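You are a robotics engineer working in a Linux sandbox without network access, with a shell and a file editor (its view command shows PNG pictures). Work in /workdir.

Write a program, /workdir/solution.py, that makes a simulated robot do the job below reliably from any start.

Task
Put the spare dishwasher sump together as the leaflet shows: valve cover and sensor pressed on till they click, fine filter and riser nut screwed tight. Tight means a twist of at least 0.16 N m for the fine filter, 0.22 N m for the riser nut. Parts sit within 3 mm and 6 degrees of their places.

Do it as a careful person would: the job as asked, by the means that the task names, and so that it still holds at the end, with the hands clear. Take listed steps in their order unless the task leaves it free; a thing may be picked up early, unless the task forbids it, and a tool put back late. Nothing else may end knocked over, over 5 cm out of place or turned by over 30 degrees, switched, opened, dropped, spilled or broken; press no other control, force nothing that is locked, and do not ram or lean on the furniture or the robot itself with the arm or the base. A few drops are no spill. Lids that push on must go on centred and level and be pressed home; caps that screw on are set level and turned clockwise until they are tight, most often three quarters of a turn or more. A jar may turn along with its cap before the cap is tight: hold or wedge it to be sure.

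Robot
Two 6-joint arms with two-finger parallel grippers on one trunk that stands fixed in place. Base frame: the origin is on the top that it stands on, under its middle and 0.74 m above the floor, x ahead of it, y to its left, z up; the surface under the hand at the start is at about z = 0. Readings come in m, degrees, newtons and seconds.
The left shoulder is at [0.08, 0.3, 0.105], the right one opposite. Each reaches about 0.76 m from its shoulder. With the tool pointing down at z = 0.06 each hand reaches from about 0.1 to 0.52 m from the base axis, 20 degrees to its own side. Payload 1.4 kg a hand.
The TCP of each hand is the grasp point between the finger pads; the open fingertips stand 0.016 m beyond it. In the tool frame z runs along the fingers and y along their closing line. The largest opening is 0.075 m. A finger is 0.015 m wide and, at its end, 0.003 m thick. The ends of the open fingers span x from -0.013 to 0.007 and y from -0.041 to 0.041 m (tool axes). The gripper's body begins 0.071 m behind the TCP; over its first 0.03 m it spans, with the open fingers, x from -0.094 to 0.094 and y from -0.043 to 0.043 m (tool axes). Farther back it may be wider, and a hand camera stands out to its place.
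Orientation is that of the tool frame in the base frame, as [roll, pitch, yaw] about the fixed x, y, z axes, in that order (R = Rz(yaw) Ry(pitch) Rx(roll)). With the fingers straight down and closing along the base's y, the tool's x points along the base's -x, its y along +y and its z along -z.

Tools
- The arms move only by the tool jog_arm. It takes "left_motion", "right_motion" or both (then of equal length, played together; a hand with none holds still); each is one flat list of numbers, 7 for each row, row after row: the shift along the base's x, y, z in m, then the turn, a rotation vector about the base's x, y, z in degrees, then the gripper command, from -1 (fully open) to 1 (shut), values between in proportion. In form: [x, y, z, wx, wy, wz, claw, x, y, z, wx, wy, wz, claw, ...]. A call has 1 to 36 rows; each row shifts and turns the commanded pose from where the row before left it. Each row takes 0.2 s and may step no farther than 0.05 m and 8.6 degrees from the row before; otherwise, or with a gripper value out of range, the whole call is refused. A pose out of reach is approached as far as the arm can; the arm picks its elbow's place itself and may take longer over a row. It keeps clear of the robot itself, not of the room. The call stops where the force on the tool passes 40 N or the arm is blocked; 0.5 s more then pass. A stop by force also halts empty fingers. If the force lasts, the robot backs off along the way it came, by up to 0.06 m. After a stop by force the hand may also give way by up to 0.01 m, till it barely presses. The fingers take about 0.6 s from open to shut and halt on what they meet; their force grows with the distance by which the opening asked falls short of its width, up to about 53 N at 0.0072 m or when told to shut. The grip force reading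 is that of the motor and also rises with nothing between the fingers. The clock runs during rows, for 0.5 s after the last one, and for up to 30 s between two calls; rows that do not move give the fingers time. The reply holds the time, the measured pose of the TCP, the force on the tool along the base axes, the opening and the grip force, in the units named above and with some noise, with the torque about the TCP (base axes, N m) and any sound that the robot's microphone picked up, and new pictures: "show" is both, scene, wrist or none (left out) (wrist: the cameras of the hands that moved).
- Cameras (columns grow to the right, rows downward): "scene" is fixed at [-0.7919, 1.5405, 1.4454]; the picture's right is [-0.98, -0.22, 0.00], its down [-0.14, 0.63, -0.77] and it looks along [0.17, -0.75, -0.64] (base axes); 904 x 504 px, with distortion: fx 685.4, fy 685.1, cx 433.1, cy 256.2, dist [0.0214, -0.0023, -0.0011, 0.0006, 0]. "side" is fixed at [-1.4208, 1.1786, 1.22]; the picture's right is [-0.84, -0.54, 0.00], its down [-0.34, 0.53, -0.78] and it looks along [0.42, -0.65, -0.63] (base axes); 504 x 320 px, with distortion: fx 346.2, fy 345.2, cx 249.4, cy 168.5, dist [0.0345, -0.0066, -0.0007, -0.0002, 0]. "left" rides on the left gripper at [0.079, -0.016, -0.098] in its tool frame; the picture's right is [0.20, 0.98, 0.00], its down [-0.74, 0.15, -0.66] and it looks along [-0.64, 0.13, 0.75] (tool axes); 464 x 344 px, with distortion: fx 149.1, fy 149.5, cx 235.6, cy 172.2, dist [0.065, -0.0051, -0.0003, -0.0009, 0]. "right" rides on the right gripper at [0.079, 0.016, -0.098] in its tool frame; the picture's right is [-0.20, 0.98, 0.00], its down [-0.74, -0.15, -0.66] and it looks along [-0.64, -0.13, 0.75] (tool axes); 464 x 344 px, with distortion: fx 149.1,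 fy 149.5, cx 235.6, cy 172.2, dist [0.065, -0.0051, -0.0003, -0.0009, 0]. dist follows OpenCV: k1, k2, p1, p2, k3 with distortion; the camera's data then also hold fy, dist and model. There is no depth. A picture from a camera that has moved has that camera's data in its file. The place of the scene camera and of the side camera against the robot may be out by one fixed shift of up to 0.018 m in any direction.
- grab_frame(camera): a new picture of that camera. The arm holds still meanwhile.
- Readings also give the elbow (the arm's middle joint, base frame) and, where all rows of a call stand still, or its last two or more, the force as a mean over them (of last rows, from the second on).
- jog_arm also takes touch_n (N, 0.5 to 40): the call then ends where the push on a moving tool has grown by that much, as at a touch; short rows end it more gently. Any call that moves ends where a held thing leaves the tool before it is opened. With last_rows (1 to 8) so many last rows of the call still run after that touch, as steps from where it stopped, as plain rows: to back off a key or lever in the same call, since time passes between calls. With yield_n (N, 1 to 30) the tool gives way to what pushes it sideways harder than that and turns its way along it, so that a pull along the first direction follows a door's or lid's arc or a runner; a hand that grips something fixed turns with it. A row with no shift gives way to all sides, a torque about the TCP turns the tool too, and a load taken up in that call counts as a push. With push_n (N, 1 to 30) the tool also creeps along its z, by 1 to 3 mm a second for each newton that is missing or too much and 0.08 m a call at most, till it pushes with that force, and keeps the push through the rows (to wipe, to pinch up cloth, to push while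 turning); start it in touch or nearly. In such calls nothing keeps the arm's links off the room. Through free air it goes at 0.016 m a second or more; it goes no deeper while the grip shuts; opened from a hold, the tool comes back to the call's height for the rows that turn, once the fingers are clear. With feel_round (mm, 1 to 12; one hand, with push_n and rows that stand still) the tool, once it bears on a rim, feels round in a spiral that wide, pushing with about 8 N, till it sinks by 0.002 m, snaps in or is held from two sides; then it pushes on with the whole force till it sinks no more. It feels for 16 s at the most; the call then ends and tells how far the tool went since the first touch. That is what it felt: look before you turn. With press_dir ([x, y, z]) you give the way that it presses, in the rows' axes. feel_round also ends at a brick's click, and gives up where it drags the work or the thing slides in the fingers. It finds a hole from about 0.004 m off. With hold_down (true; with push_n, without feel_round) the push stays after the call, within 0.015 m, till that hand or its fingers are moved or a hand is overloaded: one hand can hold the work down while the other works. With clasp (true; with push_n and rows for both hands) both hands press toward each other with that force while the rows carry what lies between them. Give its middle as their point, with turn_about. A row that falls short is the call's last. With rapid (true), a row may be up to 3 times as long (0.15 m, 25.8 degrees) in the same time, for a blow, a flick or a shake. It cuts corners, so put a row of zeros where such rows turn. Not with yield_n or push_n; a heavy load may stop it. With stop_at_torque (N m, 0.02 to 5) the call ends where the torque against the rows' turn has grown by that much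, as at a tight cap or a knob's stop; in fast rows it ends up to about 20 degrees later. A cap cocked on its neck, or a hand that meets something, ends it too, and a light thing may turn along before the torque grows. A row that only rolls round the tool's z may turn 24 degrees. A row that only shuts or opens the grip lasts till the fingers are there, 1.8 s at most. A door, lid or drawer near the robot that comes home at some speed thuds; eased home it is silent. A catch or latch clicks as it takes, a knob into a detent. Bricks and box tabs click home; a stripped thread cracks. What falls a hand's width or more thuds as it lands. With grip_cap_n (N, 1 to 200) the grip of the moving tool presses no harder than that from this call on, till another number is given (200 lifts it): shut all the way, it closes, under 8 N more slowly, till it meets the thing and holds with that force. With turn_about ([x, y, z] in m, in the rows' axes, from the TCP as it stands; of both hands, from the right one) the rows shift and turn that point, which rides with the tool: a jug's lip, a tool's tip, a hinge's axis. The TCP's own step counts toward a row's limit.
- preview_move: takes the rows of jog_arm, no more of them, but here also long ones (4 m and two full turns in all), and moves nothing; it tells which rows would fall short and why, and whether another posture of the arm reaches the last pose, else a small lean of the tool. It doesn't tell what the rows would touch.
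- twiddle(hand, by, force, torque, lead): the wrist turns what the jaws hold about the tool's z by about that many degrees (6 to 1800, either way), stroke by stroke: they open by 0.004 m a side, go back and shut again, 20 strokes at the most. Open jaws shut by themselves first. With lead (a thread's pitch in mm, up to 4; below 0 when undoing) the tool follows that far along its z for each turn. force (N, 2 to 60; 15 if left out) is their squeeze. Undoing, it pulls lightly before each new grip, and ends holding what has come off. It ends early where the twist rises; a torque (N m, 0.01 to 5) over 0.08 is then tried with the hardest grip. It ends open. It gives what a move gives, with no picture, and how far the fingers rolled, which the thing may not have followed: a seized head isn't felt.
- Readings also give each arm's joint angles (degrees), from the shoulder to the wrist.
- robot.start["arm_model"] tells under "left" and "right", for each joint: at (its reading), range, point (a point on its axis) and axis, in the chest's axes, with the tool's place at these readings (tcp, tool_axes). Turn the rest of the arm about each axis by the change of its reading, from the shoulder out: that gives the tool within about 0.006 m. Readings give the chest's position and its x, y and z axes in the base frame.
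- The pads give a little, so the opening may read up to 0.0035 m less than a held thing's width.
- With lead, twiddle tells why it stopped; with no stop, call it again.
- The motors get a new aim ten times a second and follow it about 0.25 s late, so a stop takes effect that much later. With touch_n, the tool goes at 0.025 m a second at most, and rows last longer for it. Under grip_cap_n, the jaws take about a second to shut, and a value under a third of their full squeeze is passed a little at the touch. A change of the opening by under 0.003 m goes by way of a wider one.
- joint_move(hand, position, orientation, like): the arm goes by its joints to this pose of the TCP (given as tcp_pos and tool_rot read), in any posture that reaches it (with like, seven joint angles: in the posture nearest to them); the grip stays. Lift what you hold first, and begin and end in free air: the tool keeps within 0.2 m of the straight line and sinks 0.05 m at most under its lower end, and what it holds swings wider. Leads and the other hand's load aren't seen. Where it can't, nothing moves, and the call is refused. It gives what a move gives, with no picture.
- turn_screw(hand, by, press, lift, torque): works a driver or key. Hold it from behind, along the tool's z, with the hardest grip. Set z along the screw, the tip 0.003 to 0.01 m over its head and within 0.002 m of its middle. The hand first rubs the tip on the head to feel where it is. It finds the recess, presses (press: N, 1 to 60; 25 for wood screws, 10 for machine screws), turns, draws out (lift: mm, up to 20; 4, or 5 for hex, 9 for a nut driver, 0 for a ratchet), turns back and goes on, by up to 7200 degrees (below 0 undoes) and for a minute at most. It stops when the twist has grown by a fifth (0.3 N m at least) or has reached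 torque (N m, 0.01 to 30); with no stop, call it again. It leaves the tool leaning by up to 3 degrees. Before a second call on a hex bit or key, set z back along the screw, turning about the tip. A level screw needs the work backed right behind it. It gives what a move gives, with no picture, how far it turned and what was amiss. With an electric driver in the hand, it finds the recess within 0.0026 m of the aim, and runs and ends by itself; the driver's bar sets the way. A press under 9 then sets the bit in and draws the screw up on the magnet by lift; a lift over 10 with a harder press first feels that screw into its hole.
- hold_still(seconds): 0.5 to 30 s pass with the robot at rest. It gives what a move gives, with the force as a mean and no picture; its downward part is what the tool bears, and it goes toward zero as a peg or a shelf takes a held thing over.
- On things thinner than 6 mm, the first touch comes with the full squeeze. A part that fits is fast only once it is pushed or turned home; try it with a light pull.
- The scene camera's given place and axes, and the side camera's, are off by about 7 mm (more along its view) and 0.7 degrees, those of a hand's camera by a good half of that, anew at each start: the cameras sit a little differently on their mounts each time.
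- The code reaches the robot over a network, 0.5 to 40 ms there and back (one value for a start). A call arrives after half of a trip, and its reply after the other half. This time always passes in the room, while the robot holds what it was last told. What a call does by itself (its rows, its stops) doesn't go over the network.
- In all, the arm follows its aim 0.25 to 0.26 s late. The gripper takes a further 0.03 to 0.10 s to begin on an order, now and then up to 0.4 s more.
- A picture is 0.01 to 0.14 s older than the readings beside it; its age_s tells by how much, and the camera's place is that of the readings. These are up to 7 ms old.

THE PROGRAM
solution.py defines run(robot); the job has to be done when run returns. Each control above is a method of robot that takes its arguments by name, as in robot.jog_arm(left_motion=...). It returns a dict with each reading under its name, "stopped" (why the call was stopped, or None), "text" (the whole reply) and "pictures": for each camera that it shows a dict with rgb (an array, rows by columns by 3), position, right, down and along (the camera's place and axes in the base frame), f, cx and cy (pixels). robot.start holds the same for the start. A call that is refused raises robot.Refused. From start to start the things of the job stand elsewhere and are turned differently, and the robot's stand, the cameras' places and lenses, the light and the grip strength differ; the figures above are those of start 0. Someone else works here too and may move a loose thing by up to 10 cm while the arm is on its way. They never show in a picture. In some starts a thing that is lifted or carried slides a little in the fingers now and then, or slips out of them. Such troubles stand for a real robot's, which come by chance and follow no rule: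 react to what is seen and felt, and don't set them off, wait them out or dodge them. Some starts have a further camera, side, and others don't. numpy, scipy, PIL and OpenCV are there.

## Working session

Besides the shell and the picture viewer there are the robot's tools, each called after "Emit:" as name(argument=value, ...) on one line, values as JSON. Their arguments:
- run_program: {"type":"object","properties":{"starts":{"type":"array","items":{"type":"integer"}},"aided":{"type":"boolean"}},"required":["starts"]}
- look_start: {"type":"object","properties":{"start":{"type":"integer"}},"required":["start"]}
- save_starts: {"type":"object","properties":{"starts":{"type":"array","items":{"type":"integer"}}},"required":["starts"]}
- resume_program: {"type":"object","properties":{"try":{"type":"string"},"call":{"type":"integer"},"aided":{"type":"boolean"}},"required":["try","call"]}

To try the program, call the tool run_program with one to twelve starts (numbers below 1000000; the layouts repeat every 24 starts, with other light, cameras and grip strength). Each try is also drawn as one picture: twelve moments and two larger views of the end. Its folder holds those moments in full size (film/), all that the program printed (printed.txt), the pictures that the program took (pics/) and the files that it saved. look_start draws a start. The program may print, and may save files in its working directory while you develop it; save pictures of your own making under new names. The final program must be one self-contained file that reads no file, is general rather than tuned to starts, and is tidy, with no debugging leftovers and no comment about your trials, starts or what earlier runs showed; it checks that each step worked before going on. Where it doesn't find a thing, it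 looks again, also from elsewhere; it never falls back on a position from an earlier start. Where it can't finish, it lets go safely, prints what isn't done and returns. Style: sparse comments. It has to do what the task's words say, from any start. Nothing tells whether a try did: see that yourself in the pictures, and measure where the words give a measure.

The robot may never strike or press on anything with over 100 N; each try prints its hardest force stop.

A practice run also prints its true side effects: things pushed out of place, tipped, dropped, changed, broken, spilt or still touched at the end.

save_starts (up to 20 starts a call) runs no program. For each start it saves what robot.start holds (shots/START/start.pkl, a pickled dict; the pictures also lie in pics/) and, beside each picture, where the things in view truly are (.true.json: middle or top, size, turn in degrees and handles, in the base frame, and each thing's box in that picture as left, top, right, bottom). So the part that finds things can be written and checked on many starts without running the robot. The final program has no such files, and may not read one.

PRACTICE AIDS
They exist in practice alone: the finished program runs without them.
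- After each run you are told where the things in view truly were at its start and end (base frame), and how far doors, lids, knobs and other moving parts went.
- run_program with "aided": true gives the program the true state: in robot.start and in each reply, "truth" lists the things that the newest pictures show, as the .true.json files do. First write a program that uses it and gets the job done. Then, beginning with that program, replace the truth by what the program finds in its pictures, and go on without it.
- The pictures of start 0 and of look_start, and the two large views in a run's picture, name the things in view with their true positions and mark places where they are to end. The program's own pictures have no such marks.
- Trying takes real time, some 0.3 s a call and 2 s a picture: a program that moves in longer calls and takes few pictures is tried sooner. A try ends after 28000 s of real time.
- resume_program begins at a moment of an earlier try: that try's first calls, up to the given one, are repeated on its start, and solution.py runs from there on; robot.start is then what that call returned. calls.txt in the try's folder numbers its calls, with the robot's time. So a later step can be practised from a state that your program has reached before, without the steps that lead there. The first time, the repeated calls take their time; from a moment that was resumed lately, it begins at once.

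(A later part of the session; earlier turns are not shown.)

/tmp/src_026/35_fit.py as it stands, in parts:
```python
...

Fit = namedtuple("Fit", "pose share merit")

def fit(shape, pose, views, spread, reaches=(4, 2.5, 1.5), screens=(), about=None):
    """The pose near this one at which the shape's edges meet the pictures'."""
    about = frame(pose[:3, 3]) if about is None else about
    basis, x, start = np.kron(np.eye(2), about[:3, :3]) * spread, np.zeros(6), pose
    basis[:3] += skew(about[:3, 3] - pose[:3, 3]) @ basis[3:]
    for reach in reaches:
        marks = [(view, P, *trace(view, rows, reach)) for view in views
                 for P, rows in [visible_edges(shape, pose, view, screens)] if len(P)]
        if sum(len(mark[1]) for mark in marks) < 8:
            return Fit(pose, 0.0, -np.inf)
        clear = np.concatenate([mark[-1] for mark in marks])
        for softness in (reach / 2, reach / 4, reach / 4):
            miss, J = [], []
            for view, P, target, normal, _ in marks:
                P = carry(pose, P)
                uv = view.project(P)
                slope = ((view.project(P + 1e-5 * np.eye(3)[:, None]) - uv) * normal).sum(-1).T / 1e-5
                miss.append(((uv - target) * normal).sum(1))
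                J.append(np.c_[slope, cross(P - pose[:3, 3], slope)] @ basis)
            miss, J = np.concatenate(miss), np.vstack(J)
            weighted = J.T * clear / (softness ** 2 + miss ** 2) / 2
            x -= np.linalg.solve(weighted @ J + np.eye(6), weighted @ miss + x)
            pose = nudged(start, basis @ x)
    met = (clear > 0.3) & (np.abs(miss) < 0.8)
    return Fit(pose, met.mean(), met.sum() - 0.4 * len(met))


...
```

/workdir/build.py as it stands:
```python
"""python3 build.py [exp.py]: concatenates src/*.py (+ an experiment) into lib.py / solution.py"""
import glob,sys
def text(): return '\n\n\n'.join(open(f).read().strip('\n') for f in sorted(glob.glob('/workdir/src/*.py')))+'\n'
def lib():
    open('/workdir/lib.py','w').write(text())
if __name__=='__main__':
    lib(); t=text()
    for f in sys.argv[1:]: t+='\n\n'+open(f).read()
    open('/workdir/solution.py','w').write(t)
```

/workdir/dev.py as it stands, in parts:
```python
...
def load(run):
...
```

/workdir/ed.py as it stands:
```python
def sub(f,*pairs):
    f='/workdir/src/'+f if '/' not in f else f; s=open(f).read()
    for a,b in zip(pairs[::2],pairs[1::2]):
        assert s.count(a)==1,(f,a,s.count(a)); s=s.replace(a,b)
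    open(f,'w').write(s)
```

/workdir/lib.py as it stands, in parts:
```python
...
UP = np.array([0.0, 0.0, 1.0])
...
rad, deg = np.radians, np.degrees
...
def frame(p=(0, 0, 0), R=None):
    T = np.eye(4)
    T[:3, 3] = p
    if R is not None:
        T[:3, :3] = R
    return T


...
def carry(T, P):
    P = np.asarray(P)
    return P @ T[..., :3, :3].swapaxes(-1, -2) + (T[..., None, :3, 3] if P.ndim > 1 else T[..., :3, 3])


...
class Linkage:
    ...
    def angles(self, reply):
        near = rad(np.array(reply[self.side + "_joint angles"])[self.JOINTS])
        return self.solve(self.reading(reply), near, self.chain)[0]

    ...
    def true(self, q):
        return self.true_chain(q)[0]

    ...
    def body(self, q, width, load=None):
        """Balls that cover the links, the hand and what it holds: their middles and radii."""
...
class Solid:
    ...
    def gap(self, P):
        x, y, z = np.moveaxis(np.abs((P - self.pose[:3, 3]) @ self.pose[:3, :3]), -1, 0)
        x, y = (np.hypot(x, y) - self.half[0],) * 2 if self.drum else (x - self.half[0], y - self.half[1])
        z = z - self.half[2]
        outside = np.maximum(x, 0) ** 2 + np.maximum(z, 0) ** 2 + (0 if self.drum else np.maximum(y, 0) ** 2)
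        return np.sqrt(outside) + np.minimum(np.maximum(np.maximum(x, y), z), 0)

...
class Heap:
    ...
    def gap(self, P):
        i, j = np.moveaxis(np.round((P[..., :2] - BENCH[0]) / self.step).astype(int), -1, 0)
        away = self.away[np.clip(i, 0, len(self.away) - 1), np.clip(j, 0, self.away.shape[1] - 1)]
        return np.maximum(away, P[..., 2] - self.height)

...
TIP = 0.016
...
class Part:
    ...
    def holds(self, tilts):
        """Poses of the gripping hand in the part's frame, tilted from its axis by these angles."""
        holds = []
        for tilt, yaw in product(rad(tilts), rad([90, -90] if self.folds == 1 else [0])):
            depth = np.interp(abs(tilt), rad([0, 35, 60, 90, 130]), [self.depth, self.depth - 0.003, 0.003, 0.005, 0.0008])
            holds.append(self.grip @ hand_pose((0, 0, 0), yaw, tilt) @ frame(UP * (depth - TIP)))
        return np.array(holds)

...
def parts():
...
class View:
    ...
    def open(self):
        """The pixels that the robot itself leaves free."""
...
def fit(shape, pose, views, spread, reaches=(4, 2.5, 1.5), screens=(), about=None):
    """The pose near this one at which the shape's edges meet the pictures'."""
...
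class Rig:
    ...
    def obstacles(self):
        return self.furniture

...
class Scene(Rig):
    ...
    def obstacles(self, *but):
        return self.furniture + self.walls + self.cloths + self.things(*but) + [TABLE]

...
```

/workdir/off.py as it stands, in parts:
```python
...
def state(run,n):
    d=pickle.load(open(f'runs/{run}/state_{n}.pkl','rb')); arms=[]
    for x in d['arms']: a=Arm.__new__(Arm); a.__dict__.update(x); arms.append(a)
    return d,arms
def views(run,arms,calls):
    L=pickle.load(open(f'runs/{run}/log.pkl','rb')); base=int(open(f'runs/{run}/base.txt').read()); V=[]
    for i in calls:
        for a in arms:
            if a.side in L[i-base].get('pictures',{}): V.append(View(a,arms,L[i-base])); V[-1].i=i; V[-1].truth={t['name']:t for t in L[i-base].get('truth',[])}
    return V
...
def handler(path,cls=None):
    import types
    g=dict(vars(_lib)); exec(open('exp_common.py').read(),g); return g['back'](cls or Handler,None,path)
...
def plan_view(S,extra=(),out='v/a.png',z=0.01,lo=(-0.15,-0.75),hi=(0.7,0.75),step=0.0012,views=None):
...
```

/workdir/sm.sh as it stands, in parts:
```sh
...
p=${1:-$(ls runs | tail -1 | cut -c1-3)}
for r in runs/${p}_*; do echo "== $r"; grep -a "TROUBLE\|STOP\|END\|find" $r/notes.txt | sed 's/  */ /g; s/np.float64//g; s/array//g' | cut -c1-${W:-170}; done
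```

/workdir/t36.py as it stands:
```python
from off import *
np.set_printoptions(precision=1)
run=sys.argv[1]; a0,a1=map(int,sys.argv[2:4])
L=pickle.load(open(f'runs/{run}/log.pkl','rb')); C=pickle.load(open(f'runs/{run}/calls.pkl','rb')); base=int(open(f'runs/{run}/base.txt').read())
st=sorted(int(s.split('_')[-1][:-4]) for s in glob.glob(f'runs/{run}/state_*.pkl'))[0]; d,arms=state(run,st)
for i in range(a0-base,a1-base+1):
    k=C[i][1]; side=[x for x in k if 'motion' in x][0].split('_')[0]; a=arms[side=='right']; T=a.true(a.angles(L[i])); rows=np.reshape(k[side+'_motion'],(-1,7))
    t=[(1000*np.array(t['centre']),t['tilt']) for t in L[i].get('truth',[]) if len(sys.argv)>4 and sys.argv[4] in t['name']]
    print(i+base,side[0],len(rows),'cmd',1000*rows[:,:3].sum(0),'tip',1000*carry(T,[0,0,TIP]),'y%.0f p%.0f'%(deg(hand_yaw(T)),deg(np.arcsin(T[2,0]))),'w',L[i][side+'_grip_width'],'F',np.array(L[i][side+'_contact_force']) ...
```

```bash
cd /workdir && cat > t44.py <<'E'
import glob,re,sys,numpy as np
np.set_printoptions(precision=1,suppress=True,linewidth=200)
D={}
for f in sorted(glob.glob('runs/'+(sys.argv[1] if len(sys.argv)>1 else '02[4578]')+'_*/notes.txt')):
    part=None; seq=[]; ih=[]
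    for l in open(f):
        w=l.split()
        if len(w)<2: continue
        num=lambda k=0: np.array(re.findall(r'\[([^\]]*)\]',l)[k].split(),float)
        if w[1]=='hover': part=w[3]; seq=[]; ih=[]
        if w[1]=='inhand': ih.append((w[2],num()[:3]))
        if w[1]=='peck': seq.append(float(num()[2]))
        if w[1] in('place','TROUBLE') and ih and len(ih)>1:
            D.setdefault(part,[]).append(f"{f[5:8]}/{f[14:16]}@{w[0]} {ih[0][0]} {ih[0][1]} {ih[-1][0]} {ih[-1][1]} n{len(seq)} {seq[:4]}"+(' TROUBLE' if w[1]=='TROUBLE' else '')); ih=[]
for k,v in D.items():
    if len(sys.argv)>2 and k not in sys.argv[2]: continue
    print(k); [print('  ',x) for x in v]
E
python3 t44.py "02[578]" sensor,cover,nut,strainer
```

```text
sensor
   025/31@110 0.75 [0.3 0.2 0.2] 0.95 [ 0.8  0.3 -0.2] n1 [4.6]
   025/32@110 0.87 [ 0.1 -0.1 -0.2] 0.57 [ 0.5 -0.  -0. ] n3 [0.5, -0.4, 4.3]
   025/33@185 0.78 [-1.  -0.9 -0.6] 0.18 [-0.8 -0.2 -0.2] n0 [] TROUBLE
   025/33@291 0.6 [-1.5 -0.3 -0.2] 0.24 [1.9 0.5 0.9] n0 [] TROUBLE
   025/34@120 0.76 [-0.4 -0.2  0.4] 0.71 [-0.1  0.2  0.1] n2 [1.2, 2.8]
   027/55@120 0.72 [-0.1  0.3  0.4] 0.56 [ 0.4  0.4 -0.1] n1 [1.6]
   027/57@184 0.63 [-0.8  0.8  0. ] 0.92 [ 0.2  0.1 -0.4] n1 [4.8]
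   027/62@163 1 [-0.4  0.2 -0.4] 0.98 [ 0.1  0.3 -0.1] n1 [3.7]
   028/52@188 0.74 [-0.1  0.1  0.5] 0.95 [ 0.5  0.3 -0.3] n2 [1.0, 1.2]
   028/54@117 0.61 [-0.7 -0.3  0.2] 0.96 [ 0.6  0.6 -0. ] n1 [2.5]
   028/58@122 0.93 [-0.2  0.4  0.1] 0.98 [-0.   0.2 -0. ] n1 [2.6]
   028/65@113 0.93 [-0.4  0.2  0.8] 0.6 [0.4 0.3 0. ] n1 [3.3]
   028/74@124 0.57 [-1.2  0.5  0.5] 0.73 [ 1.2  0.  -0.4] n1 [1.1]
cover
   025/31@167 0.91 [ 0.3  0.3 -0.6] 1 [ 0.1 -0.2 -0.4] n11 [0.2, 0.2, -0.7, -0.8]
   025/32@133 0.78 [ 0.4  0.  -0.5] 1 [ 0.  -0.2 -0.5] n1 [5.2]
   025/34@431 0.52 [-1.4 -0.6 -0.6] 0.61 [ 0.6 -0.8  0.1] n44 [-1.0, -0.9, -0.7, -0.2] TROUBLE
   027/55@168 0.69 [ 1.3  0.5 -0.3] 0.88 [-0.2 -0.3 -0.7] n2 [0.1, 4.9]
   027/57@221 0.4 [-0.2  0.8 -0.1] 0.94 [ 0.4 -0.1 -1.6] n4 [1.5, 0.9, 1.0, 2.7]
   027/62@210 0.45 [1.7 0.2 0.3] 1 [ 0.1 -0.1 -0.6] n4 [0.6, 0.8, 0.4, 5.3]
   028/52@218 0.94 [ 0.7  0.4 -0.7] 1 [ 0.  -0.4 -0.2] n1 [1.6]
   028/54@161 0.79 [ 1.5  0.  -0.6] 1 [ 0.4  0.4 -0.7] n1 [4.5]
   028/58@188 0.83 [ 0.8  0.4 -0.9] 1 [ 0.3  0.3 -0.7] n17 [0.1, -0.0, 0.0, 0.8]
   028/65@157 0.63 [-0.7  0.1  0.7] 1 [ 0.6  0.6 -1.2] n14 [-0.2, -0.1, -0.1, -0.1]
   028/74@155 0.69 [ 2.   0.4 -0.6] 0.94 [-0.2 -0.  -0.4] n5 [-0.0, -0.3, 0.1, -0.9]
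nut
   025/31@266 0.9 [-1.3  0.2  0.2] 0.66 [0.1 0.2 0.2] n2 [1.1, 1.8]
   025/32@188 0.88 [-0.9  0.1  0.1] 0.73 [-0.4  0.1  0.5] n1 [4.0]
   027/55@253 0.94 [-0.8  0.2  0.7] 0.59 [-0.3  0.3  0.7] n1 [4.9]
   027/57@275 0.83 [-1.9  0.7 -0.5] 0.67 [ 0.4 -0.3 -0.3] n1 [3.6]
   027/62@279 0.77 [-0.4  0.   0.1] 0.85 [ 0.1 -0.1  0.1] n1 [3.1]
   028/52@299 0.74 [-1.1  0.1  0. ] 0.7 [ 0.6 -0.3 -0.6] n1 [5.0]
   028/58@247 0.78 [-1.   0.5  0. ] 0.77 [-0.3  0.2  0.4] n3 [0.5, 0.3, 6.9]
   028/65@236 0.81 [-1.  -0.1  0.4] 0.74 [-0.5 -0.   0.1] n5 [-0.4, -0.5, -0.1, -0.6]
strainer
   025/31@424 0.86 [-0.1  0.2  0. ] 0.85 [ 0.2 -0.7  0.4] n1 [5.0]
   027/55@432 0.83 [ 0.2  0.6 -0.3] 0.85 [-0.2 -0.8  1.1] n1 [4.1]
   027/57@450 0.87 [0.5 0.8 0.1] 0.73 [ 0.4 -0.6  0.1] n1 [5.0]
   027/62@407 0.85 [ 0.8 -0.2  0.2] 0.85 [-0.  -0.4  0.5] n1 [5.4]
   028/58@420 0.88 [-0.8  0.1  2.5] 0.93 [-0.5 -0.7  1.8] n1 [2.8]
   028/65@387 0.9 [ 1.2  0.3 -0.1] 0.8 [0.1 0.6 0.6] n1 [4.6]
```

```bash
cd /workdir && cat > t45.py <<'E'
from off import *
np.set_printoptions(precision=1)
P={p.name.split()[1]:p for p in parts()}
if not os.path.exists('inhand.pkl'):
    out=[]
    for f in sorted(glob.glob('runs/02[78]_*/notes.txt')):
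        run=f.split('/')[1]; sts=glob.glob(f'runs/{run}/state_*.pkl'); arms=state(run,sts[0].split('_')[-1][:-4])[1]; items=[]
        for l in open(f):
            w=l.split()
            if len(w)>3 and w[1]=='hover': part=w[3]
            if len(w)>3 and w[1]=='inhand' and float(w[2])>0.38: items.append((int(w[0]),part))
        for v,(n,part) in zip(views(run,arms,[n for n,_ in items]),items):
            p=P[part]
            if v.hand[2,2]>-0.92 or part=='ball' and v.hand[2,2]>-0.99: continue
            fs=[fit(p.shape,v.hand@inv(h),[v],[0.002,0.001,0.001,0.04,0.06,0.03],(6,4,2,1.5),about=v.hand@frame(UP*(TIP-p.depth))) for h in p.holds([0])]
            b=max(fs,key=lambda s:s.share)
            if b.share>0.4: v.colours=v.colours.astype(np.uint8); v.__dict__.pop('open'); out.append((run,n,part,v,b.pose))
    pickle.dump(out,open('inhand.pkl','wb'))
D=pickle.load(open('inhand.pkl','rb'))
exec(open('t45b.py').read())
for part in sys.argv[1:]:
    p=P[part]; E=[]
    for run,n,k,v,pose in [d for d in D if d[2]==part][:14]:
        v.colours=v.colours.astype(np.float32); row=[]
        for dx,dz in ((0,0),(0,3),(0,6),(2,6),(-2,6),(0,9)):
            prior=frame(-v.hand[:3,:3]@[dx/1000,0,dz/1000])@pose
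            s=new(p,v,prior); row.append(np.r_[1000*(v.hand[:3,:3].T@(s.pose[:3,3]-pose[:3,3]))[[0,2]],10*s.share])
        E.append(row)
    E=np.array(E); print(part,len(E),*[f'{m}±{s}' for m,s in zip(E.mean(0),E.std(0)[:,:2])],sep=' ')
E
cat > t45b.py <<'E'
def new(p,v,prior):
    return fit(p.shape,prior,[v],[0.0015,0.001,0.001,0.04,0.06,0.03],(4,2,1.5),about=v.hand@frame(UP*(TIP-p.depth)))
E
time python3 t45.py seal ball sensor cover plate nut filter strainer
```

```text
seal 14 [ 0.4 -0.5  9. ]±[0.3 0.3] [ 1.4 -2.1  9. ]±[0.3 0.4] [ 2.6 -4.   8.6]±[0.3 0.3] [ 0.6 -5.   3.3]±[1.3 0.7] [ 2.9 -4.4  8.7]±[0.2 0.3] [ 2.2 -8.2  2.9]±[1.2 0.5]
ball 12 [-0.1  0.1  7.7]±[0.1 0.1] [ 1.5 -2.3  7.4]±[0.1 0.1] [ 0.9 -5.7  1.1]±[1.1 0.4] [-1.9 -6.   0.7]±[0.3 0.1] [ 3.4 -5.3  7. ]±[0.1 0.2] [ 0.1 -9.   0.6]±[0.3 0.1]
sensor 14 [-0.   0.   8.3]±[0.2 0.2] [ 1.3 -2.2  8. ]±[0.1 0.2] [ 2.4 -4.7  6.1]±[1.  0.6] [-3.2 -6.5  2.3]±[0.6 0.2] [ 2.9 -4.9  7.3]±[0.2 0.3] [-0.8 -9.4  2.6]±[0.6 0.2]
cover 14 [ 0.1 -0.2  8.8]±[0.3 0.4] [ 1.  -1.6  8.7]±[0.4 0.5] [ 2.2 -3.9  6.3]±[0.3 0.8] [-2.  -6.   0.5]±[1.1 0.4] [ 2.5 -4.   6.8]±[0.5 0.7] [ 0.  -9.1  0.6]±[1.1 0.4]
plate 14 [-0.   0.1  7.4]±[0.1 0.5] [ 0.1 -0.7  7.4]±[0.2 0.4] [ 0.4 -3.   5.4]±[0.3 1.4] [-1.7 -4.6  3.8]±[1.2 1.6] [ 1.7 -3.5  5.5]±[0.7 1.3] [ 0.3 -8.4  3.5]±[0.6 0.6]
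nut 13 [-0.1  0.   7.7]±[0.3 0.3] [ 1.1 -1.4  7.2]±[0.5 0.4] [ 0.6 -6.2  3.8]±[0.9 0.4] [-1.7 -5.7  3.7]±[0.7 0.2] [ 3.1 -4.1  6.1]±[0.9 1. ] [ 0.9 -8.7  3.4]±[0.9 0.2]
filter 13 [ 0.  -0.   8.2]±[0.2 0.2] [ 0.3 -0.8  8.1]±[0.4 0.6] [ 1.3 -4.5  6. ]±[1.3 2.1] [-0.5 -5.8  4.9]±[2.1 0.6] [ 1.3 -3.2  6.9]±[0.6 1.9] [ 1.6 -8.4  4.7]±[1.8 0.7]
strainer 14 [-0.1  0.4  8.2]±[0.4 1. ] [ 0.7 -1.5  7.5]±[0.3 0.5] [ 1.4 -4.5  6.1]±[0.9 0.6] [-2.  -5.6  3.5]±[1.2 0.5] [ 1.8 -4.8  6. ]±[0.3 0.5] [-1.  -8.4  3.3]±[1.7 0.4]
real	0m10.133s
user	0m9.762s
sys	0m0.514s
```

```bash
cd /workdir && python3 - <<'E'
from ed import sub
sub('35_fit.py','"pose share merit")','"pose share merit odds")','return Fit(pose, 0.0, -np.inf)','return Fit(pose, 0.0, -np.inf, -np.inf)',
'''    return Fit(pose, met.mean(), met.sum() - 0.4 * len(met))''',
'''    odds = (clear * np.log((0.64 + reach ** 2) / (0.64 + np.minimum(miss ** 2, reach ** 2)))).sum() - 0.4 * len(met) - x @ x
    return Fit(pose, met.mean(), met.sum() - 0.4 * len(met), odds)''')
E
cat > t45b.py <<'E'
def new(p,v,prior):
    fits=[fit(p.shape,frame(-UP*slide)@prior,[v],[0.0015,0.001,0.001,0.04,0.06,0.03],(4,2,1.5),about=v.hand@frame(UP*(TIP-p.depth))) for slide in (0,0.003,0.006,0.009)]
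    return max(enumerate(fits),key=lambda f:f[1].odds-2*(f[0]>0))[1]
E
time python3 t45.py seal ball sensor cover plate nut filter strainer
```

```text
seal 14 [ 0.4 -0.5  9. ]±[0.3 0.3] [ 1.2 -1.7  9. ]±[0.7 0.9] [ 0.8 -1.1  9.1]±[0.6 0.9] [-0.1  0.2  9.1]±[0.6 0.9] [ 1.3 -1.9  9.1]±[0.8 1.2] [ 1.  -1.4  9.2]±[0.7 0.9]
ball 12 [-0.1  0.1  7.7]±[0.1 0.1] [ 1.  -1.5  8. ]±[0.7 1.2] [ 0.2 -0.3  7.7]±[0.4 0.7] [-1.2  1.7  7.9]±[0.8 1.2] [ 2.6 -3.9  7.8]±[0.7 1.3] [ 0.6 -0.8  8. ]±[0.6 1.1]
sensor 14 [-0.1  0.2  8.4]±[0.4 0.7] [ 0.1 -0.2  8.3]±[0.6 1.1] [-0.1  0.1  8.4]±[0.4 0.7] [-1.3  2.1  8.3]±[0.7 1.1] [ 0.8 -1.2  8.3]±[0.7 1.1] [ 0.1 -0.2  8.4]±[0.5 0.8]
cover 14 [-0.2  0.4  8.9]±[1.  2.3] [-0.   0.1  8.9]±[1.  1.9] [ 0.1 -0.2  8.8]±[0.5 0.9] [-0.2  0.4  8.7]±[0.6 1.1] [ 0.6 -0.9  8.9]±[0.6 0.9] [ 0.1 -0.2  8.7]±[0.3 0.4]
plate 14 [-0.   0.1  7.4]±[0.1 0.7] [0.  0.1 7.5]±[0.1 0.7] [-0.   0.1  7.5]±[0.1 0.7] [-0.1  0.1  7.3]±[0.2 0.8] [ 0.4 -0.5  7.4]±[0.7 0.7] [0.  0.  7.5]±[0.1 0.6]
nut 13 [-0.1  0.   7.7]±[0.3 0.3] [ 0.2 -0.3  7.7]±[0.7 0.7] [-0.1  0.   7.7]±[0.3 0.3] [-0.4  0.4  7.5]±[0.5 0.5] [ 0.2 -0.3  7.8]±[0.7 0.7] [-0.1  0.   7.7]±[0.3 0.2]
filter 13 [-0.   0.2  8.3]±[0.3 0.9] [0.  0.1 8.3]±[0.3 1. ] [0.2 0.1 8.3]±[0.4 1. ] [-0.2  0.6  8.2]±[0.4 1.2] [ 1.1 -0.3  8.4]±[2.1 1. ] [ 0.1 -0.2  8.2]±[0.2 0.5]
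strainer 14 [-0.3  0.8  8.3]±[0.7 1.8] [-0.3  0.6  8.3]±[0.7 2. ] [-0.3  0.7  8.3]±[0.7 1.9] [-0.2  0.8  8.3]±[0.7 1.7] [-0.2  0.3  8.3]±[0.8 2.4] [-0.1  0.2  8.2]±[0.4 1.3]
real	0m18.884s
user	0m18.905s
sys	0m0.131s
```

```bash
cd /workdir && cat > t46.py <<'E'
from off import *
np.set_printoptions(precision=0)
P={p.name.split()[1]:p for p in parts()}
D=pickle.load(open('inhand.pkl','rb'))
for part in sys.argv[1:]:
    p=P[part]; M=[]
    for run,n,k,v,pose in [d for d in D if d[2]==part]:
        v.colours=v.colours.astype(np.float32)
        o=np.array([fit(p.shape,frame(-UP*slide)@pose,[v],[0.0015,0.001,0.001,0.04,0.06,0.03],(4,2,1.5),about=v.hand@frame(UP*(TIP-p.depth))).odds for slide in (-0.006,-0.003,0,0.003,0.006,0.009)])
        o-=o[2]; M.append(o)
        if o[3:].max()>0: print(part,run,n,o)
    print(part,len(M),np.median(M,0),np.max(M,0))
E
python3 t46.py seal ball sensor cover plate nut filter strainer
```

```text
seal 18 [-10.  -1.   0.  -3. -12. -50.] [  1.   2.   0.  -0.  -6. -27.]
ball 12 [-11.  -2.   0.  -2. -12. -13.] [-7. -1.  0. -1. -5. -3.]
sensor 028_start52 176 [-16.  -6.   0.   1.  -7. -40.]
sensor 028_start65 106 [-17.  -6.   0.   3.  -0. -43.]
sensor 028_start74 113 [-11.  -8.   0.   6.  -1. -30.]
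sensor 17 [-13.  -4.   0.  -2. -11. -43.] [-8. -2.  0.  6. -0. -8.]
cover 027_start62 199 [-5. -1.  0.  0.  2.  4.]
cover 028_start65 135 [-12.  -6.   0.   0.  -5. -17.]
cover 17 [-23.  -2.   0.  -7. -26. -35.] [-5. -1.  0.  0.  2.  4.]
plate 027_start62 232 [-40. -16.   0.  13. -17. -30.]
plate 30 [-58.  -6.   0. -10. -45. -44.] [-14.  11.   0.  13. -17. -26.]
nut 13 [-38.  -6.   0.  -5. -25. -24.] [-27.  -1.   0.  -1. -12.  -9.]
filter 027_start57 355 [-22.  -7.   0.   5.   3.  -4.]
filter 13 [-36.  -7.   0.  -8. -41. -39.] [-22.   1.   0.   5.   3.  -4.]
strainer 027_start55 424 [-24.  -4.   0.   0. -13. -19.]
strainer 028_start52 433 [-25. -15.   0.  15.  13.   1.]
strainer 028_start58 407 [-31. -18.   0.  11.   7. -12.]
strainer 028_start58 409 [-34. -21.   0.  10.  11.   1.]
strainer 15 [-24.  -8.   0.  -5. -20. -30.] [-12.  -2.   0.  15.  13.   1.]
```

```bash
cd /workdir && grep -a "" runs/028_start68/notes.txt | awk '$1>=92 && $1<=146' | sed 's/  */ /g; s/np.float64//g' | cut -c1-170; python3 t36.py 028_start68 100 135 sensor | grep -v show | cut -c1-200
```

```text
92 sump 0.87 [ 1. 1.8 2.2 2. 1.3 -3.7]
92 place valve ball 0.9 [ 0. 0.4 0.6 -1.3 0. 0. ] {'centre': [0.276, 0.149, 0.048], 'size': [0.016, 0.016, 0.016], 'tilt': 47} 0.68
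92 KEEP
92 KEEP
95 hover water sensor 0.78 [-0.8 2.1 -0.2 0.2 0. 10.8]
101 down [-0.4 2.1 -6.6 9.4 6.3 2.7]
103 grip 0.0145 34.7 [ 0.4 -0.5 1.7 -3.2 -0.7 0.6]
105 inhand 0.97 [ 0.1 0.1 1.5 10.2 75.5 7.6] 0.0145 (array([ 7.3, 3.2, -0.5]), 89)
105 TROUBLE water sensor the left arm finds no free way
105 KEEP
110 setdown [-0.3 0.2 0.1 -1.1 3.7 3.1] water sensor {'centre': [0.146, 0.043, 0.008], 'size': [0.016, 0.016, 0.019], 'tilt': 94}
118 spot water sensor 0 [143. 42. 0.] 0.88 0.89 0.09014
118 find water sensor (array([139.6, 40.4, 8.2]), (84.82839885148526))
122 find_sump 0.87 [ 0.1 -0.4 0.7 -4.3 1.4 0.3]
122 KEEP
124 hover water sensor 0.86 [ -0.3 0.8 0.1 -0.1 0.1 -16. ]
126 down [-0.2 0.3 0.6 -2.7 -3.3 -2.1]
127 grip 0.0145 31.5 [ 1.3 -0.4 2.1 -5. -3.6 0.6]
129 inhand 1 [ -1.2 -0.1 -0.3 2.4 -70. 1.9] 0.0145 (array([ 6.1, 2.6, -0.3]), 89)
133 setdown [ 0.7 1.2 8.3 15.9 -13.8 -3.9] water sensor {'centre': [0.146, 0.085, 0.017], 'size': [0.016, 0.016, 0.019], 'tilt': 10}
144 spot water sensor 0 [128. 99. 0.] 0.66 0.93 0.03087
144 find water sensor (array([130.3, 97.5, 8.1]), (88.2312570636549))
144 KEEP
146 hover water sensor 1 [ 0.2 2.6 -0.1 -0.1 -0.1 1.4]
100 l 1 cmd [-0.1 -0.8  2.3] tip [ 285.1 -149.2   22.4] y-91 p-39 w 0.0283 F [-1.2  1.5 -1.1] {}   (array([ 292., -149.,   12.]), 90)
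101 l 2 cmd [ -0.5  -1.  -12.3] tip [ 285.1 -152.2   16.7] y-91 p-40 w 0.0283 F [0.7 0.  0.4] {'touch_n': 7}   (array([ 292., -149.,   12.]), 90)
102 l 1 cmd [-0.4  2.  -6.7] tip [ 284.3 -149.4    9.3] y-91 p-39 w 0.0283 F [ 0.9 -1.5  0.7] {}   (array([ 292., -149.,   12.]), 90)
103 l 2 cmd [0. 0. 0.] tip [ 284.3 -149.4    8.3] y-91 p-39 w 0.0145 F [ 2.  -2.5 -0.2] {'grip_cap_n': 40}   (array([ 292., -149.,   12.]), 90)
104 l 5 cmd [ 0.2  0.5 32.1] tip [ 283.6 -148.2   33.6] y-91 p-39 w 0.0145 F [ 0.  -0.3  0.1] {}   (array([ 291., -148.,   37.]), 89)
106 l 4 cmd [0. 0. 0.] tip [ 283.6 -148.3   33.8] y-91 p-39 w 0.0145 F [ 0.   0.2 -1.2] {}   (array([ 291., -148.,   38.]), 89)
107 l 16 cmd [-137.4  190.9   -3.5] tip [142.   41.1  42.6] y-120 p-43 w 0.0145 F [-1.  -0.5  0.8] {}   (array([146.,  41.,  46.]), 94)
108 l 5 cmd [ -1.    1.1 -26.1] tip [141.4  43.5  16.4] y-120 p-43 w 0.0145 F [ 0.5 -0.1  0.8] {}   (array([146.,  44.,  20.]), 94)
109 l 2 cmd [ -0.4  -1.2 -13.2] tip [141.4  42.9   5. ] y-120 p-44 w 0.0145 F [-0.4  0.   0.2] {'touch_n': 7} the force on the tool changed by as much as w  (array([146.,  44.,   9.]), 94)
110 l 1 cmd [-0.2 -0.6 -1.7] tip [140.9  42.6   4.9] y-120 p-44 w 0.0145 F [0.4 2.1 2.1] {'touch_n': 7}   (array([146.,  43.,   8.]), 94)
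111 l 2 cmd [0. 0. 0.] tip [141.   42.6   4.6] y-120 p-44 w 0.0237 F [ 0.1 -0.2 -0.1] {}   (array([145.,  43.,   8.]), 90)
112 l 5 cmd [ 0.3  0.3 32.2] tip [140.6  42.8  33.1] y-121 p-43 w 0.0237 F [ 0.   0.4 -0.8] {}   (array([145.,  43.,   8.]), 90)
113 l 10 cmd [ 4.  47.9 81.4] tip [150.1  98.3 111.2] y-100 p-0 w 0.0237 F [ 0.5 -0.7 -0.3] {}   (array([145.,  43.,   8.]), 90)
115 l 13 cmd [ 48.1 -59.2  -0.2] tip [199.1  41.5 108.1] y-180 p0 w 0.0237 F [-0.5  0.4 -1.3] {}   (array([145.,  43.,   8.]), 90)
117 l 29 cmd [-12.7  20.2  -2.7] tip [187.1  56.2 109.4] y20 p0 w 0.0237 F [ 0.9 -1.5  0.4] {}   (array([145.,  43.,   8.]), 90)
119 l 8 cmd [108.8 106.6  12.9] tip [297.3 157.8 124.1] y60 p0 w 0.0237 F [-0.8 -0.8  0.4] {}   (array([145.,  43.,   8.]), 90)
121 l 29 cmd [-34.8 -35.1   3.5] tip [260.3 129.  124.1] y-139 p-0 w 0.0237 F [ 0.9  0.  -1.1] {}   (array([145.,  43.,   8.]), 90)
123 l 9 cmd [-115.6  -82.1  -88.6] tip [141.3  42.1  40.6] y-117 p-33 w 0.0276 F [ 0.2 -0.8  1.5] {}   (array([145.,  43.,   8.]), 90)
125 l 2 cmd [ -0.8   0.6 -20.5] tip [139.9  43.2  20.5] y-118 p-34 w 0.0276 F [ 0.3 -0.7  1. ] {}   (array([145.,  43.,   8.]), 90)
126 l 2 cmd [  0.4  -0.5 -14.2] tip [140.6  42.6   5.7] y-118 p-34 w 0.0276 F [ 0.2 -0.2  1.1] {'touch_n': 7}   (array([145.,  43.,   8.]), 90)
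127 l 2 cmd [0. 0. 0.] tip [139.   43.4   4.2] y-118 p-34 w 0.0145 F [ 1.5 -1.1  0.4] {'grip_cap_n': 40}   (array([144.,  44.,   8.]), 89)
128 l 5 cmd [ 0.5  0.2 32.1] tip [139.1  43.7  34. ] y-118 p-34 w 0.0145 F [-0.2  1.3 -0.3] {}   (array([144.,  44.,  38.]), 89)
130 l 27 cmd [-18.1  31.1  13.2] tip [142.   78.2  45.5] y150 p42 w 0.0145 F [-1.   0.7  0.3] {}   (array([143.,  83.,  43.]), 14)
131 l 2 cmd [  0.4   0.1 -22.7] tip [145.5  77.6  23.7] y150 p46 w 0.0145 F [-2.3 -0.9  0.6] {}   (array([147.,  83.,  20.]), 10)
132 l 2 cmd [ -1.7   0.2 -13.5] tip [144.9  79.1  19.8] y150 p46 w 0.0145 F [0.5 1.3 2.2] {'touch_n': 7} the force on the tool changed by as much as w  (array([146.,  84.,  17.]), 10)
133 l 1 cmd [-0.8 -1.2 -9.5] tip [144.9  79.1  20.3] y150 p46 w 0.0145 F [-1.3  0.  -0.5] {'touch_n': 7} the force on the tool changed by as much as w  (array([146.,  85.,  17.]), 10)
134 l 2 cmd [0. 0. 0.] tip [144.7  77.9  21.2] y150 p47 w 0.0237 F [0.1 0.1 0.7] {}   (array([143.,  89.,  10.]), 22)
135 l 5 cmd [ 0.4  0.  32.3] tip [145.6  78.3  51.7] y150 p47 w 0.0237 F [-0.4  0.6  1.3] {}   (array([136., 101.,   8.]), 90)
```

```bash
cd /workdir && cat > t47.py <<'E'
from off import *
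np.set_printoptions(precision=0)
run='028_start68'; S=handler(f'runs/{run}/state_122.pkl',Job); L=pickle.load(open(f'runs/{run}/log.pkl','rb')); a=S.arms[0]
for i in (110,133):
    q=a.angles(L[i]); m,r=a.body(q,0.0145); k=np.argsort(m[:,2]-r)[:8]; T=a.true(q)
    print(i,deg(q)); [print(1000*m[j],1000*r[j],'tool',1000*carry(inv(T),m[j]),'gap',round(1000*float(gap(S.obstacles(S.parts[2])[:-1],m[j])-r[j]))) for j in k]
V=views(run,S.arms,range(0,145)); S.views=V; im=plan_view(S,[(m,r)],lo=(-0.05,-0.15),hi=(0.35,0.4),step=0.0006)
E
python3 t47.py
```

```text
110 [ 54.  -10.2 143.7  24.1  52.2 -60.3]
[151.5  41.4   0.8] 0.0 tool [ 6.   9.8 16. ] gap 41
[149.3  42.7   0.8] 0.0 tool [ 6.   7.3 16. ] gap 44
[136.8  50.    0.8] 0.0 tool [ 6.  -7.2 16. ] gap 52
[134.6  51.2   0.8] 0.0 tool [ 6.  -9.7 16. ] gap 49
[198.2 174.9  33.7] 32.0 tool [  84.   -17.  -103.5] gap 3
[149.3  37.7   4.9] 0.0 tool [-0.   9.8 16. ] gap 41
[147.1  38.9   4.9] 0.0 tool [-0.   7.3 16. ] gap 44
[134.6  46.2   4.9] 0.0 tool [-0.  -7.2 16. ] gap 50
133 [ 111.8  -14.1  160.    25.1  137.4 -103.6]
[ 28.2 108.2   5.5] 0.0 tool [-90.   33.2 -58. ] gap 51
[ 16.8 106.5  27.8] 22.0 tool [-80.  40. -80.] gap 37
[ 41.2 130.8   6. ] 0.0 tool [-90.    7.2 -58. ] gap 63
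[ 48.4 143.3   6.3] 0.0 tool [-90.   -7.3 -58. ] gap 52
[ 36.7 141.2  28.5] 22.0 tool [-80.   0. -80.] gap 36
[ 61.4 165.9   6.8] 0.0 tool [-90.  -33.2 -58. ] gap 29
[ 56.7 175.8  29.3] 22.0 tool [-80. -40. -80.] gap 7
[ 23.7 110.7  10.3] 2.0 tool [-90.   33.2 -65. ] gap 53
```

View /workdir/v/a.png

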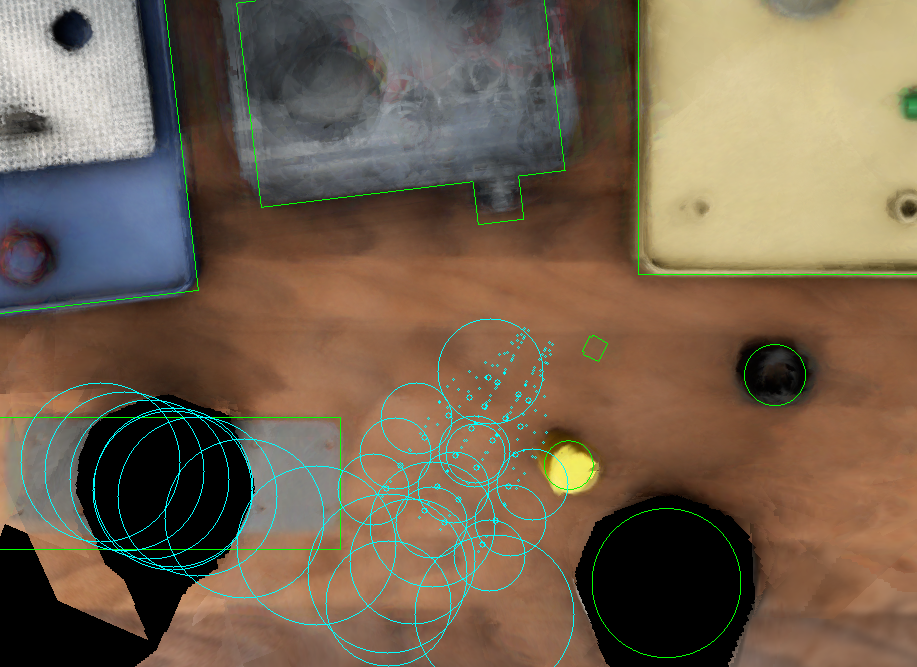

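```bash
cd /workdir && cat > t48.py <<'E'
from off import *
np.set_printoptions(precision=0)
for r in sorted(glob.glob('runs/'+sys.argv[1]+'_*/log.pkl')):
    run=r.split('/')[1]; sts=glob.glob(f'runs/{run}/state_*.pkl')
    if not sts: continue
    L=pickle.load(open(r,'rb')); C=pickle.load(open(f'runs/{run}/calls.pkl','rb')); arms=state(run,sts[0].split('_')[-1][:-4])[1]
    for i,x in enumerate(L[1:],1):
        for a in arms:
            if a.side+'_motion' not in C[i][1] or 'touch_n' not in C[i][1]: continue
            q=rad(np.array(x[a.side+'_joint angles'])[a.JOINTS]); T=a.true(q); p=deg(np.arcsin(T[2,0]))
            if abs(p)<25: continue
            m,rr=a.body(q,x[a.side+'_grip_width']); far=carry(inv(T),m)[:,2]<-0.03; low=(m[:,2]-rr)[far]; k=low.argmin()
            if low[k]<0.012: print(run,i,'p %.0f'%p,'low %.1f'%(1000*low[k]),1000*carry(inv(T),m[far][k]),'tip %.1f'%(1000*carry(T,[0,0,TIP])[2]),'STOP' if x['stopped'] else '',x[a.side+'_contact_force'])
E
python3 t48.py "02[4578]"; grep -a "setdown.*sensor" runs/02[4578]*/notes.txt | sed 's/  */ /g' | cut -c6-170
```

```text
025_start28 144 p 47 low 5.4 [-90. -33. -58.] tip 21.7 STOP [-0.4, -1.0, 0.7]
025_start28 145 p 48 low 5.2 [-90. -33. -58.] tip 22.2 STOP [-0.2, -0.7, 0.0]
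025_start33 189 p 41 low 8.7 [-90. -33. -58.] tip 12.3  [2.3, 2.4, 3.4]
025_start33 208 p 39 low 9.4 [-90. -40. -58.] tip 8.0  [-0.2, -1.0, 1.1]
025_start33 218 p -48 low -4.9 [  83.   15. -103.] tip 7.9  [0.7, -0.1, 2.7]
025_start33 235 p -43 low 7.1 [  83.  -16. -103.] tip 7.4  [-0.4, 0.1, 0.3]
025_start33 266 p -45 low -0.1 [  83.   15. -103.] tip 7.0 STOP [-0.2, 0.4, -0.8]
025_start33 267 p -45 low -0.5 [  83.   15. -103.] tip 6.7  [-0.4, -1.0, 1.2]
025_start33 283 p -44 low 8.5 [  83.   15. -103.] tip 11.2  [-0.5, 0.3, 0.9]
025_start33 295 p -45 low 0.9 [  83.   15. -103.] tip 6.1 STOP [0.6, -1.5, -0.4]
025_start33 296 p -44 low 0.5 [  83.   15. -103.] tip 5.5  [-0.4, -0.7, 1.4]
027_start52 269 p 40 low 11.1 [-90. -40. -58.] tip 12.2  [0.6, -2.8, 1.3]
027_start52 279 p 40 low 11.7 [-90. -33. -58.] tip 13.4  [-0.2, -3.8, 1.5]
027_start52 310 p 40 low 11.6 [-90.  33. -58.] tip 13.3  [0.1, -0.9, 0.9]
027_start52 335 p 39 low 11.8 [-90.  33. -58.] tip 11.2  [-0.3, 0.0, 2.0]
027_start57 125 p -44 low 5.6 [  83.  -16. -103.] tip 9.2  [-0.1, -1.7, 0.7]
027_start57 149 p -45 low 4.6 [  83.   15. -103.] tip 12.0  [0.5, 0.7, 2.3]
027_start62 129 p -40 low 10.8 [  85.  -16. -103.] tip 6.8  [0.2, -0.8, 0.1]
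027_start62 136 p 44 low 6.4 [-90.  33. -58.] tip 15.0 STOP [0.1, 0.0, 0.1]
027_start62 137 p 44 low 6.2 [-90.  33. -58.] tip 14.9 STOP [0.0, -0.6, -0.5]
028_start52 154 p 42 low 11.5 [-90. -33. -58.] tip 16.4  [-2.3, 1.5, 1.4]
028_start68 109 p -44 low 2.0 [  84.  -17. -104.] tip 5.5 STOP [-0.4, 0.0, 0.2]
028_start68 110 p -44 low 1.4 [  84.  -17. -104.] tip 4.6  [0.4, 2.1, 2.1]
028_start68 132 p 46 low 5.7 [-90.  33. -58.] tip 19.8 STOP [0.5, 1.3, 2.2]
028_start68 133 p 46 low 5.8 [-90.  33. -58.] tip 20.5 STOP [-1.3, 0.0, -0.5]
028_start74 262 p 35 low 8.3 [-90. -51. -58.] tip 16.4  [1.5, -0.1, -0.6]
025_start28/notes.txt:119 setdown [-0.4 -0.7 -0.7 0.4 -1. 1.8] water sensor {'centre': [0.246, -0.006, 0.012], 'size': [0.016, 0.016, 0.019], 'tilt': 89}
025_start28/notes.txt:145 setdown [ -1. -1.4 6. -18.6 -7.9 3.9] water sensor {'centre': [0.214, -0.037, 0.018], 'size': [0.016, 0.016, 0.019], 'tilt': 5}
025_start33/notes.txt:189 setdown [ 0.6 0.8 2.8 -0.5 -0.5 -4.5] water sensor {'centre': [0.163, -0.039, 0.012], 'size': [0.016, 0.016, 0.019], 'tilt': 178}
025_start33/notes.txt:218 setdown [ 0.3 0.5 0.6 10.3 3.7 2.6] water sensor {'centre': [0.164, -0.029, 0.008], 'size': [0.016, 0.016, 0.019], 'tilt': 91}
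025_start33/notes.txt:245 setdown [-0.8 -0.6 0.1 0.3 2.3 0.8] water sensor {'centre': [0.163, -0.022, 0.01], 'size': [0.016, 0.016, 0.019], 'tilt': 11}
025_start33/notes.txt:267 setdown [-0.2 -0.3 0.3 4. 0.5 0.5] water sensor {'centre': [0.17, 0.037, 0.008], 'size': [0.016, 0.016, 0.019], 'tilt': 85}
025_start33/notes.txt:296 setdown [ 0.2 1. 0.7 8.2 -2.4 0.9] water sensor {'centre': [0.164, 0.036, 0.008], 'size': [0.016, 0.016, 0.019], 'tilt': 92}
027_start52/notes.txt:108 setdown [ 0. -0.4 -0.3 2. -0.1 -0.6] water sensor {'centre': [0.253, 0.003, 0.012], 'size': [0.016, 0.016, 0.019], 'tilt': 90}
027_start52/notes.txt:130 setdown [ 0.3 -0.1 -0.7 1.8 -3.4 3.1] water sensor {'centre': [0.25, 0.003, 0.012], 'size': [0.016, 0.016, 0.019], 'tilt': 92}
027_start52/notes.txt:164 setdown [-0.1 -1.5 -0.5 4.3 -1.1 -2.3] water sensor {'centre': [0.251, 0.001, 0.012], 'size': [0.016, 0.016, 0.019], 'tilt': 90}
027_start52/notes.txt:194 setdown [ 0.9 0.4 -0.5 0.4 3.5 1.6] water sensor {'centre': [0.253, 0.003, 0.012], 'size': [0.016, 0.016, 0.019], 'tilt': 90}
027_start52/notes.txt:251 setdown [-0.2 -0.7 0.1 1.5 -2.8 -3.2] water sensor {'centre': [0.252, 0.002, 0.012], 'size': [0.016, 0.016, 0.019], 'tilt': 90}
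027_start52/notes.txt:279 setdown [-0.8 0.6 -0. 1.3 -0.7 -0.6] water sensor {'centre': [0.252, 0.003, 0.015], 'size': [0.016, 0.016, 0.019], 'tilt': 90}
027_start52/notes.txt:310 setdown [-0.6 0.5 0.2 3. 2.4 -0.6] water sensor {'centre': [0.252, 0.002, 0.013], 'size': [0.016, 0.016, 0.019], 'tilt': 90}
027_start52/notes.txt:335 setdown [-0.7 -0.1 -0.2 5.8 -1.2 0.8] water sensor {'centre': [0.251, 0.002, 0.012], 'size': [0.016, 0.016, 0.019], 'tilt': 89}
027_start57/notes.txt:125 setdown [ 0.6 -0.6 0.3 -9. -1. -0.2] water sensor {'centre': [0.165, -0.044, 0.01], 'size': [0.016, 0.016, 0.019], 'tilt': 100}
027_start57/notes.txt:149 setdown [ 0.1 0.6 0. -0.5 -1.2 3.3] water sensor {'centre': [0.165, -0.039, 0.01], 'size': [0.016, 0.016, 0.019], 'tilt': 13}
027_start62/notes.txt:116 setdown [-1.4 0.2 -0.1 1.3 4.6 4.5] water sensor {'centre': [0.159, 0.056, 0.008], 'size': [0.016, 0.016, 0.019], 'tilt': 89}
027_start62/notes.txt:137 setdown [ 0.9 1.4 3. 4.7 -11. -2.8] water sensor {'centre': [0.121, 0.079, 0.013], 'size': [0.016, 0.016, 0.019], 'tilt': 7}
028_start52/notes.txt:111 setdown [ 0. -0.6 -0.3 0.9 2.7 2. ] water sensor {'centre': [0.252, 0.004, 0.012], 'size': [0.016, 0.016, 0.019], 'tilt': 88}
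028_start52/notes.txt:135 setdown [-0.5 -0.2 0.1 -2.2 4.2 -0.8] water sensor {'centre': [0.212, -0.039, 0.012], 'size': [0.016, 0.016, 0.019], 'tilt': 88}
028_start52/notes.txt:154 setdown [-1.7 -0.4 -0.5 -7. 2.6 -0.2] water sensor {'centre': [0.21, -0.038, 0.014], 'size': [0.016, 0.016, 0.019], 'tilt': 15}
028_start68/notes.txt:110 setdown [-0.3 0.2 0.1 -1.1 3.7 3.1] water sensor {'centre': [0.146, 0.043, 0.008], 'size': [0.016, 0.016, 0.019], 'tilt': 94}
028_start68/notes.txt:133 setdown [ 0.7 1.2 8.3 15.9 -13.8 -3.9] water sensor {'centre': [0.146, 0.085, 0.017], 'size': [0.016, 0.016, 0.019], 'tilt': 10}
```

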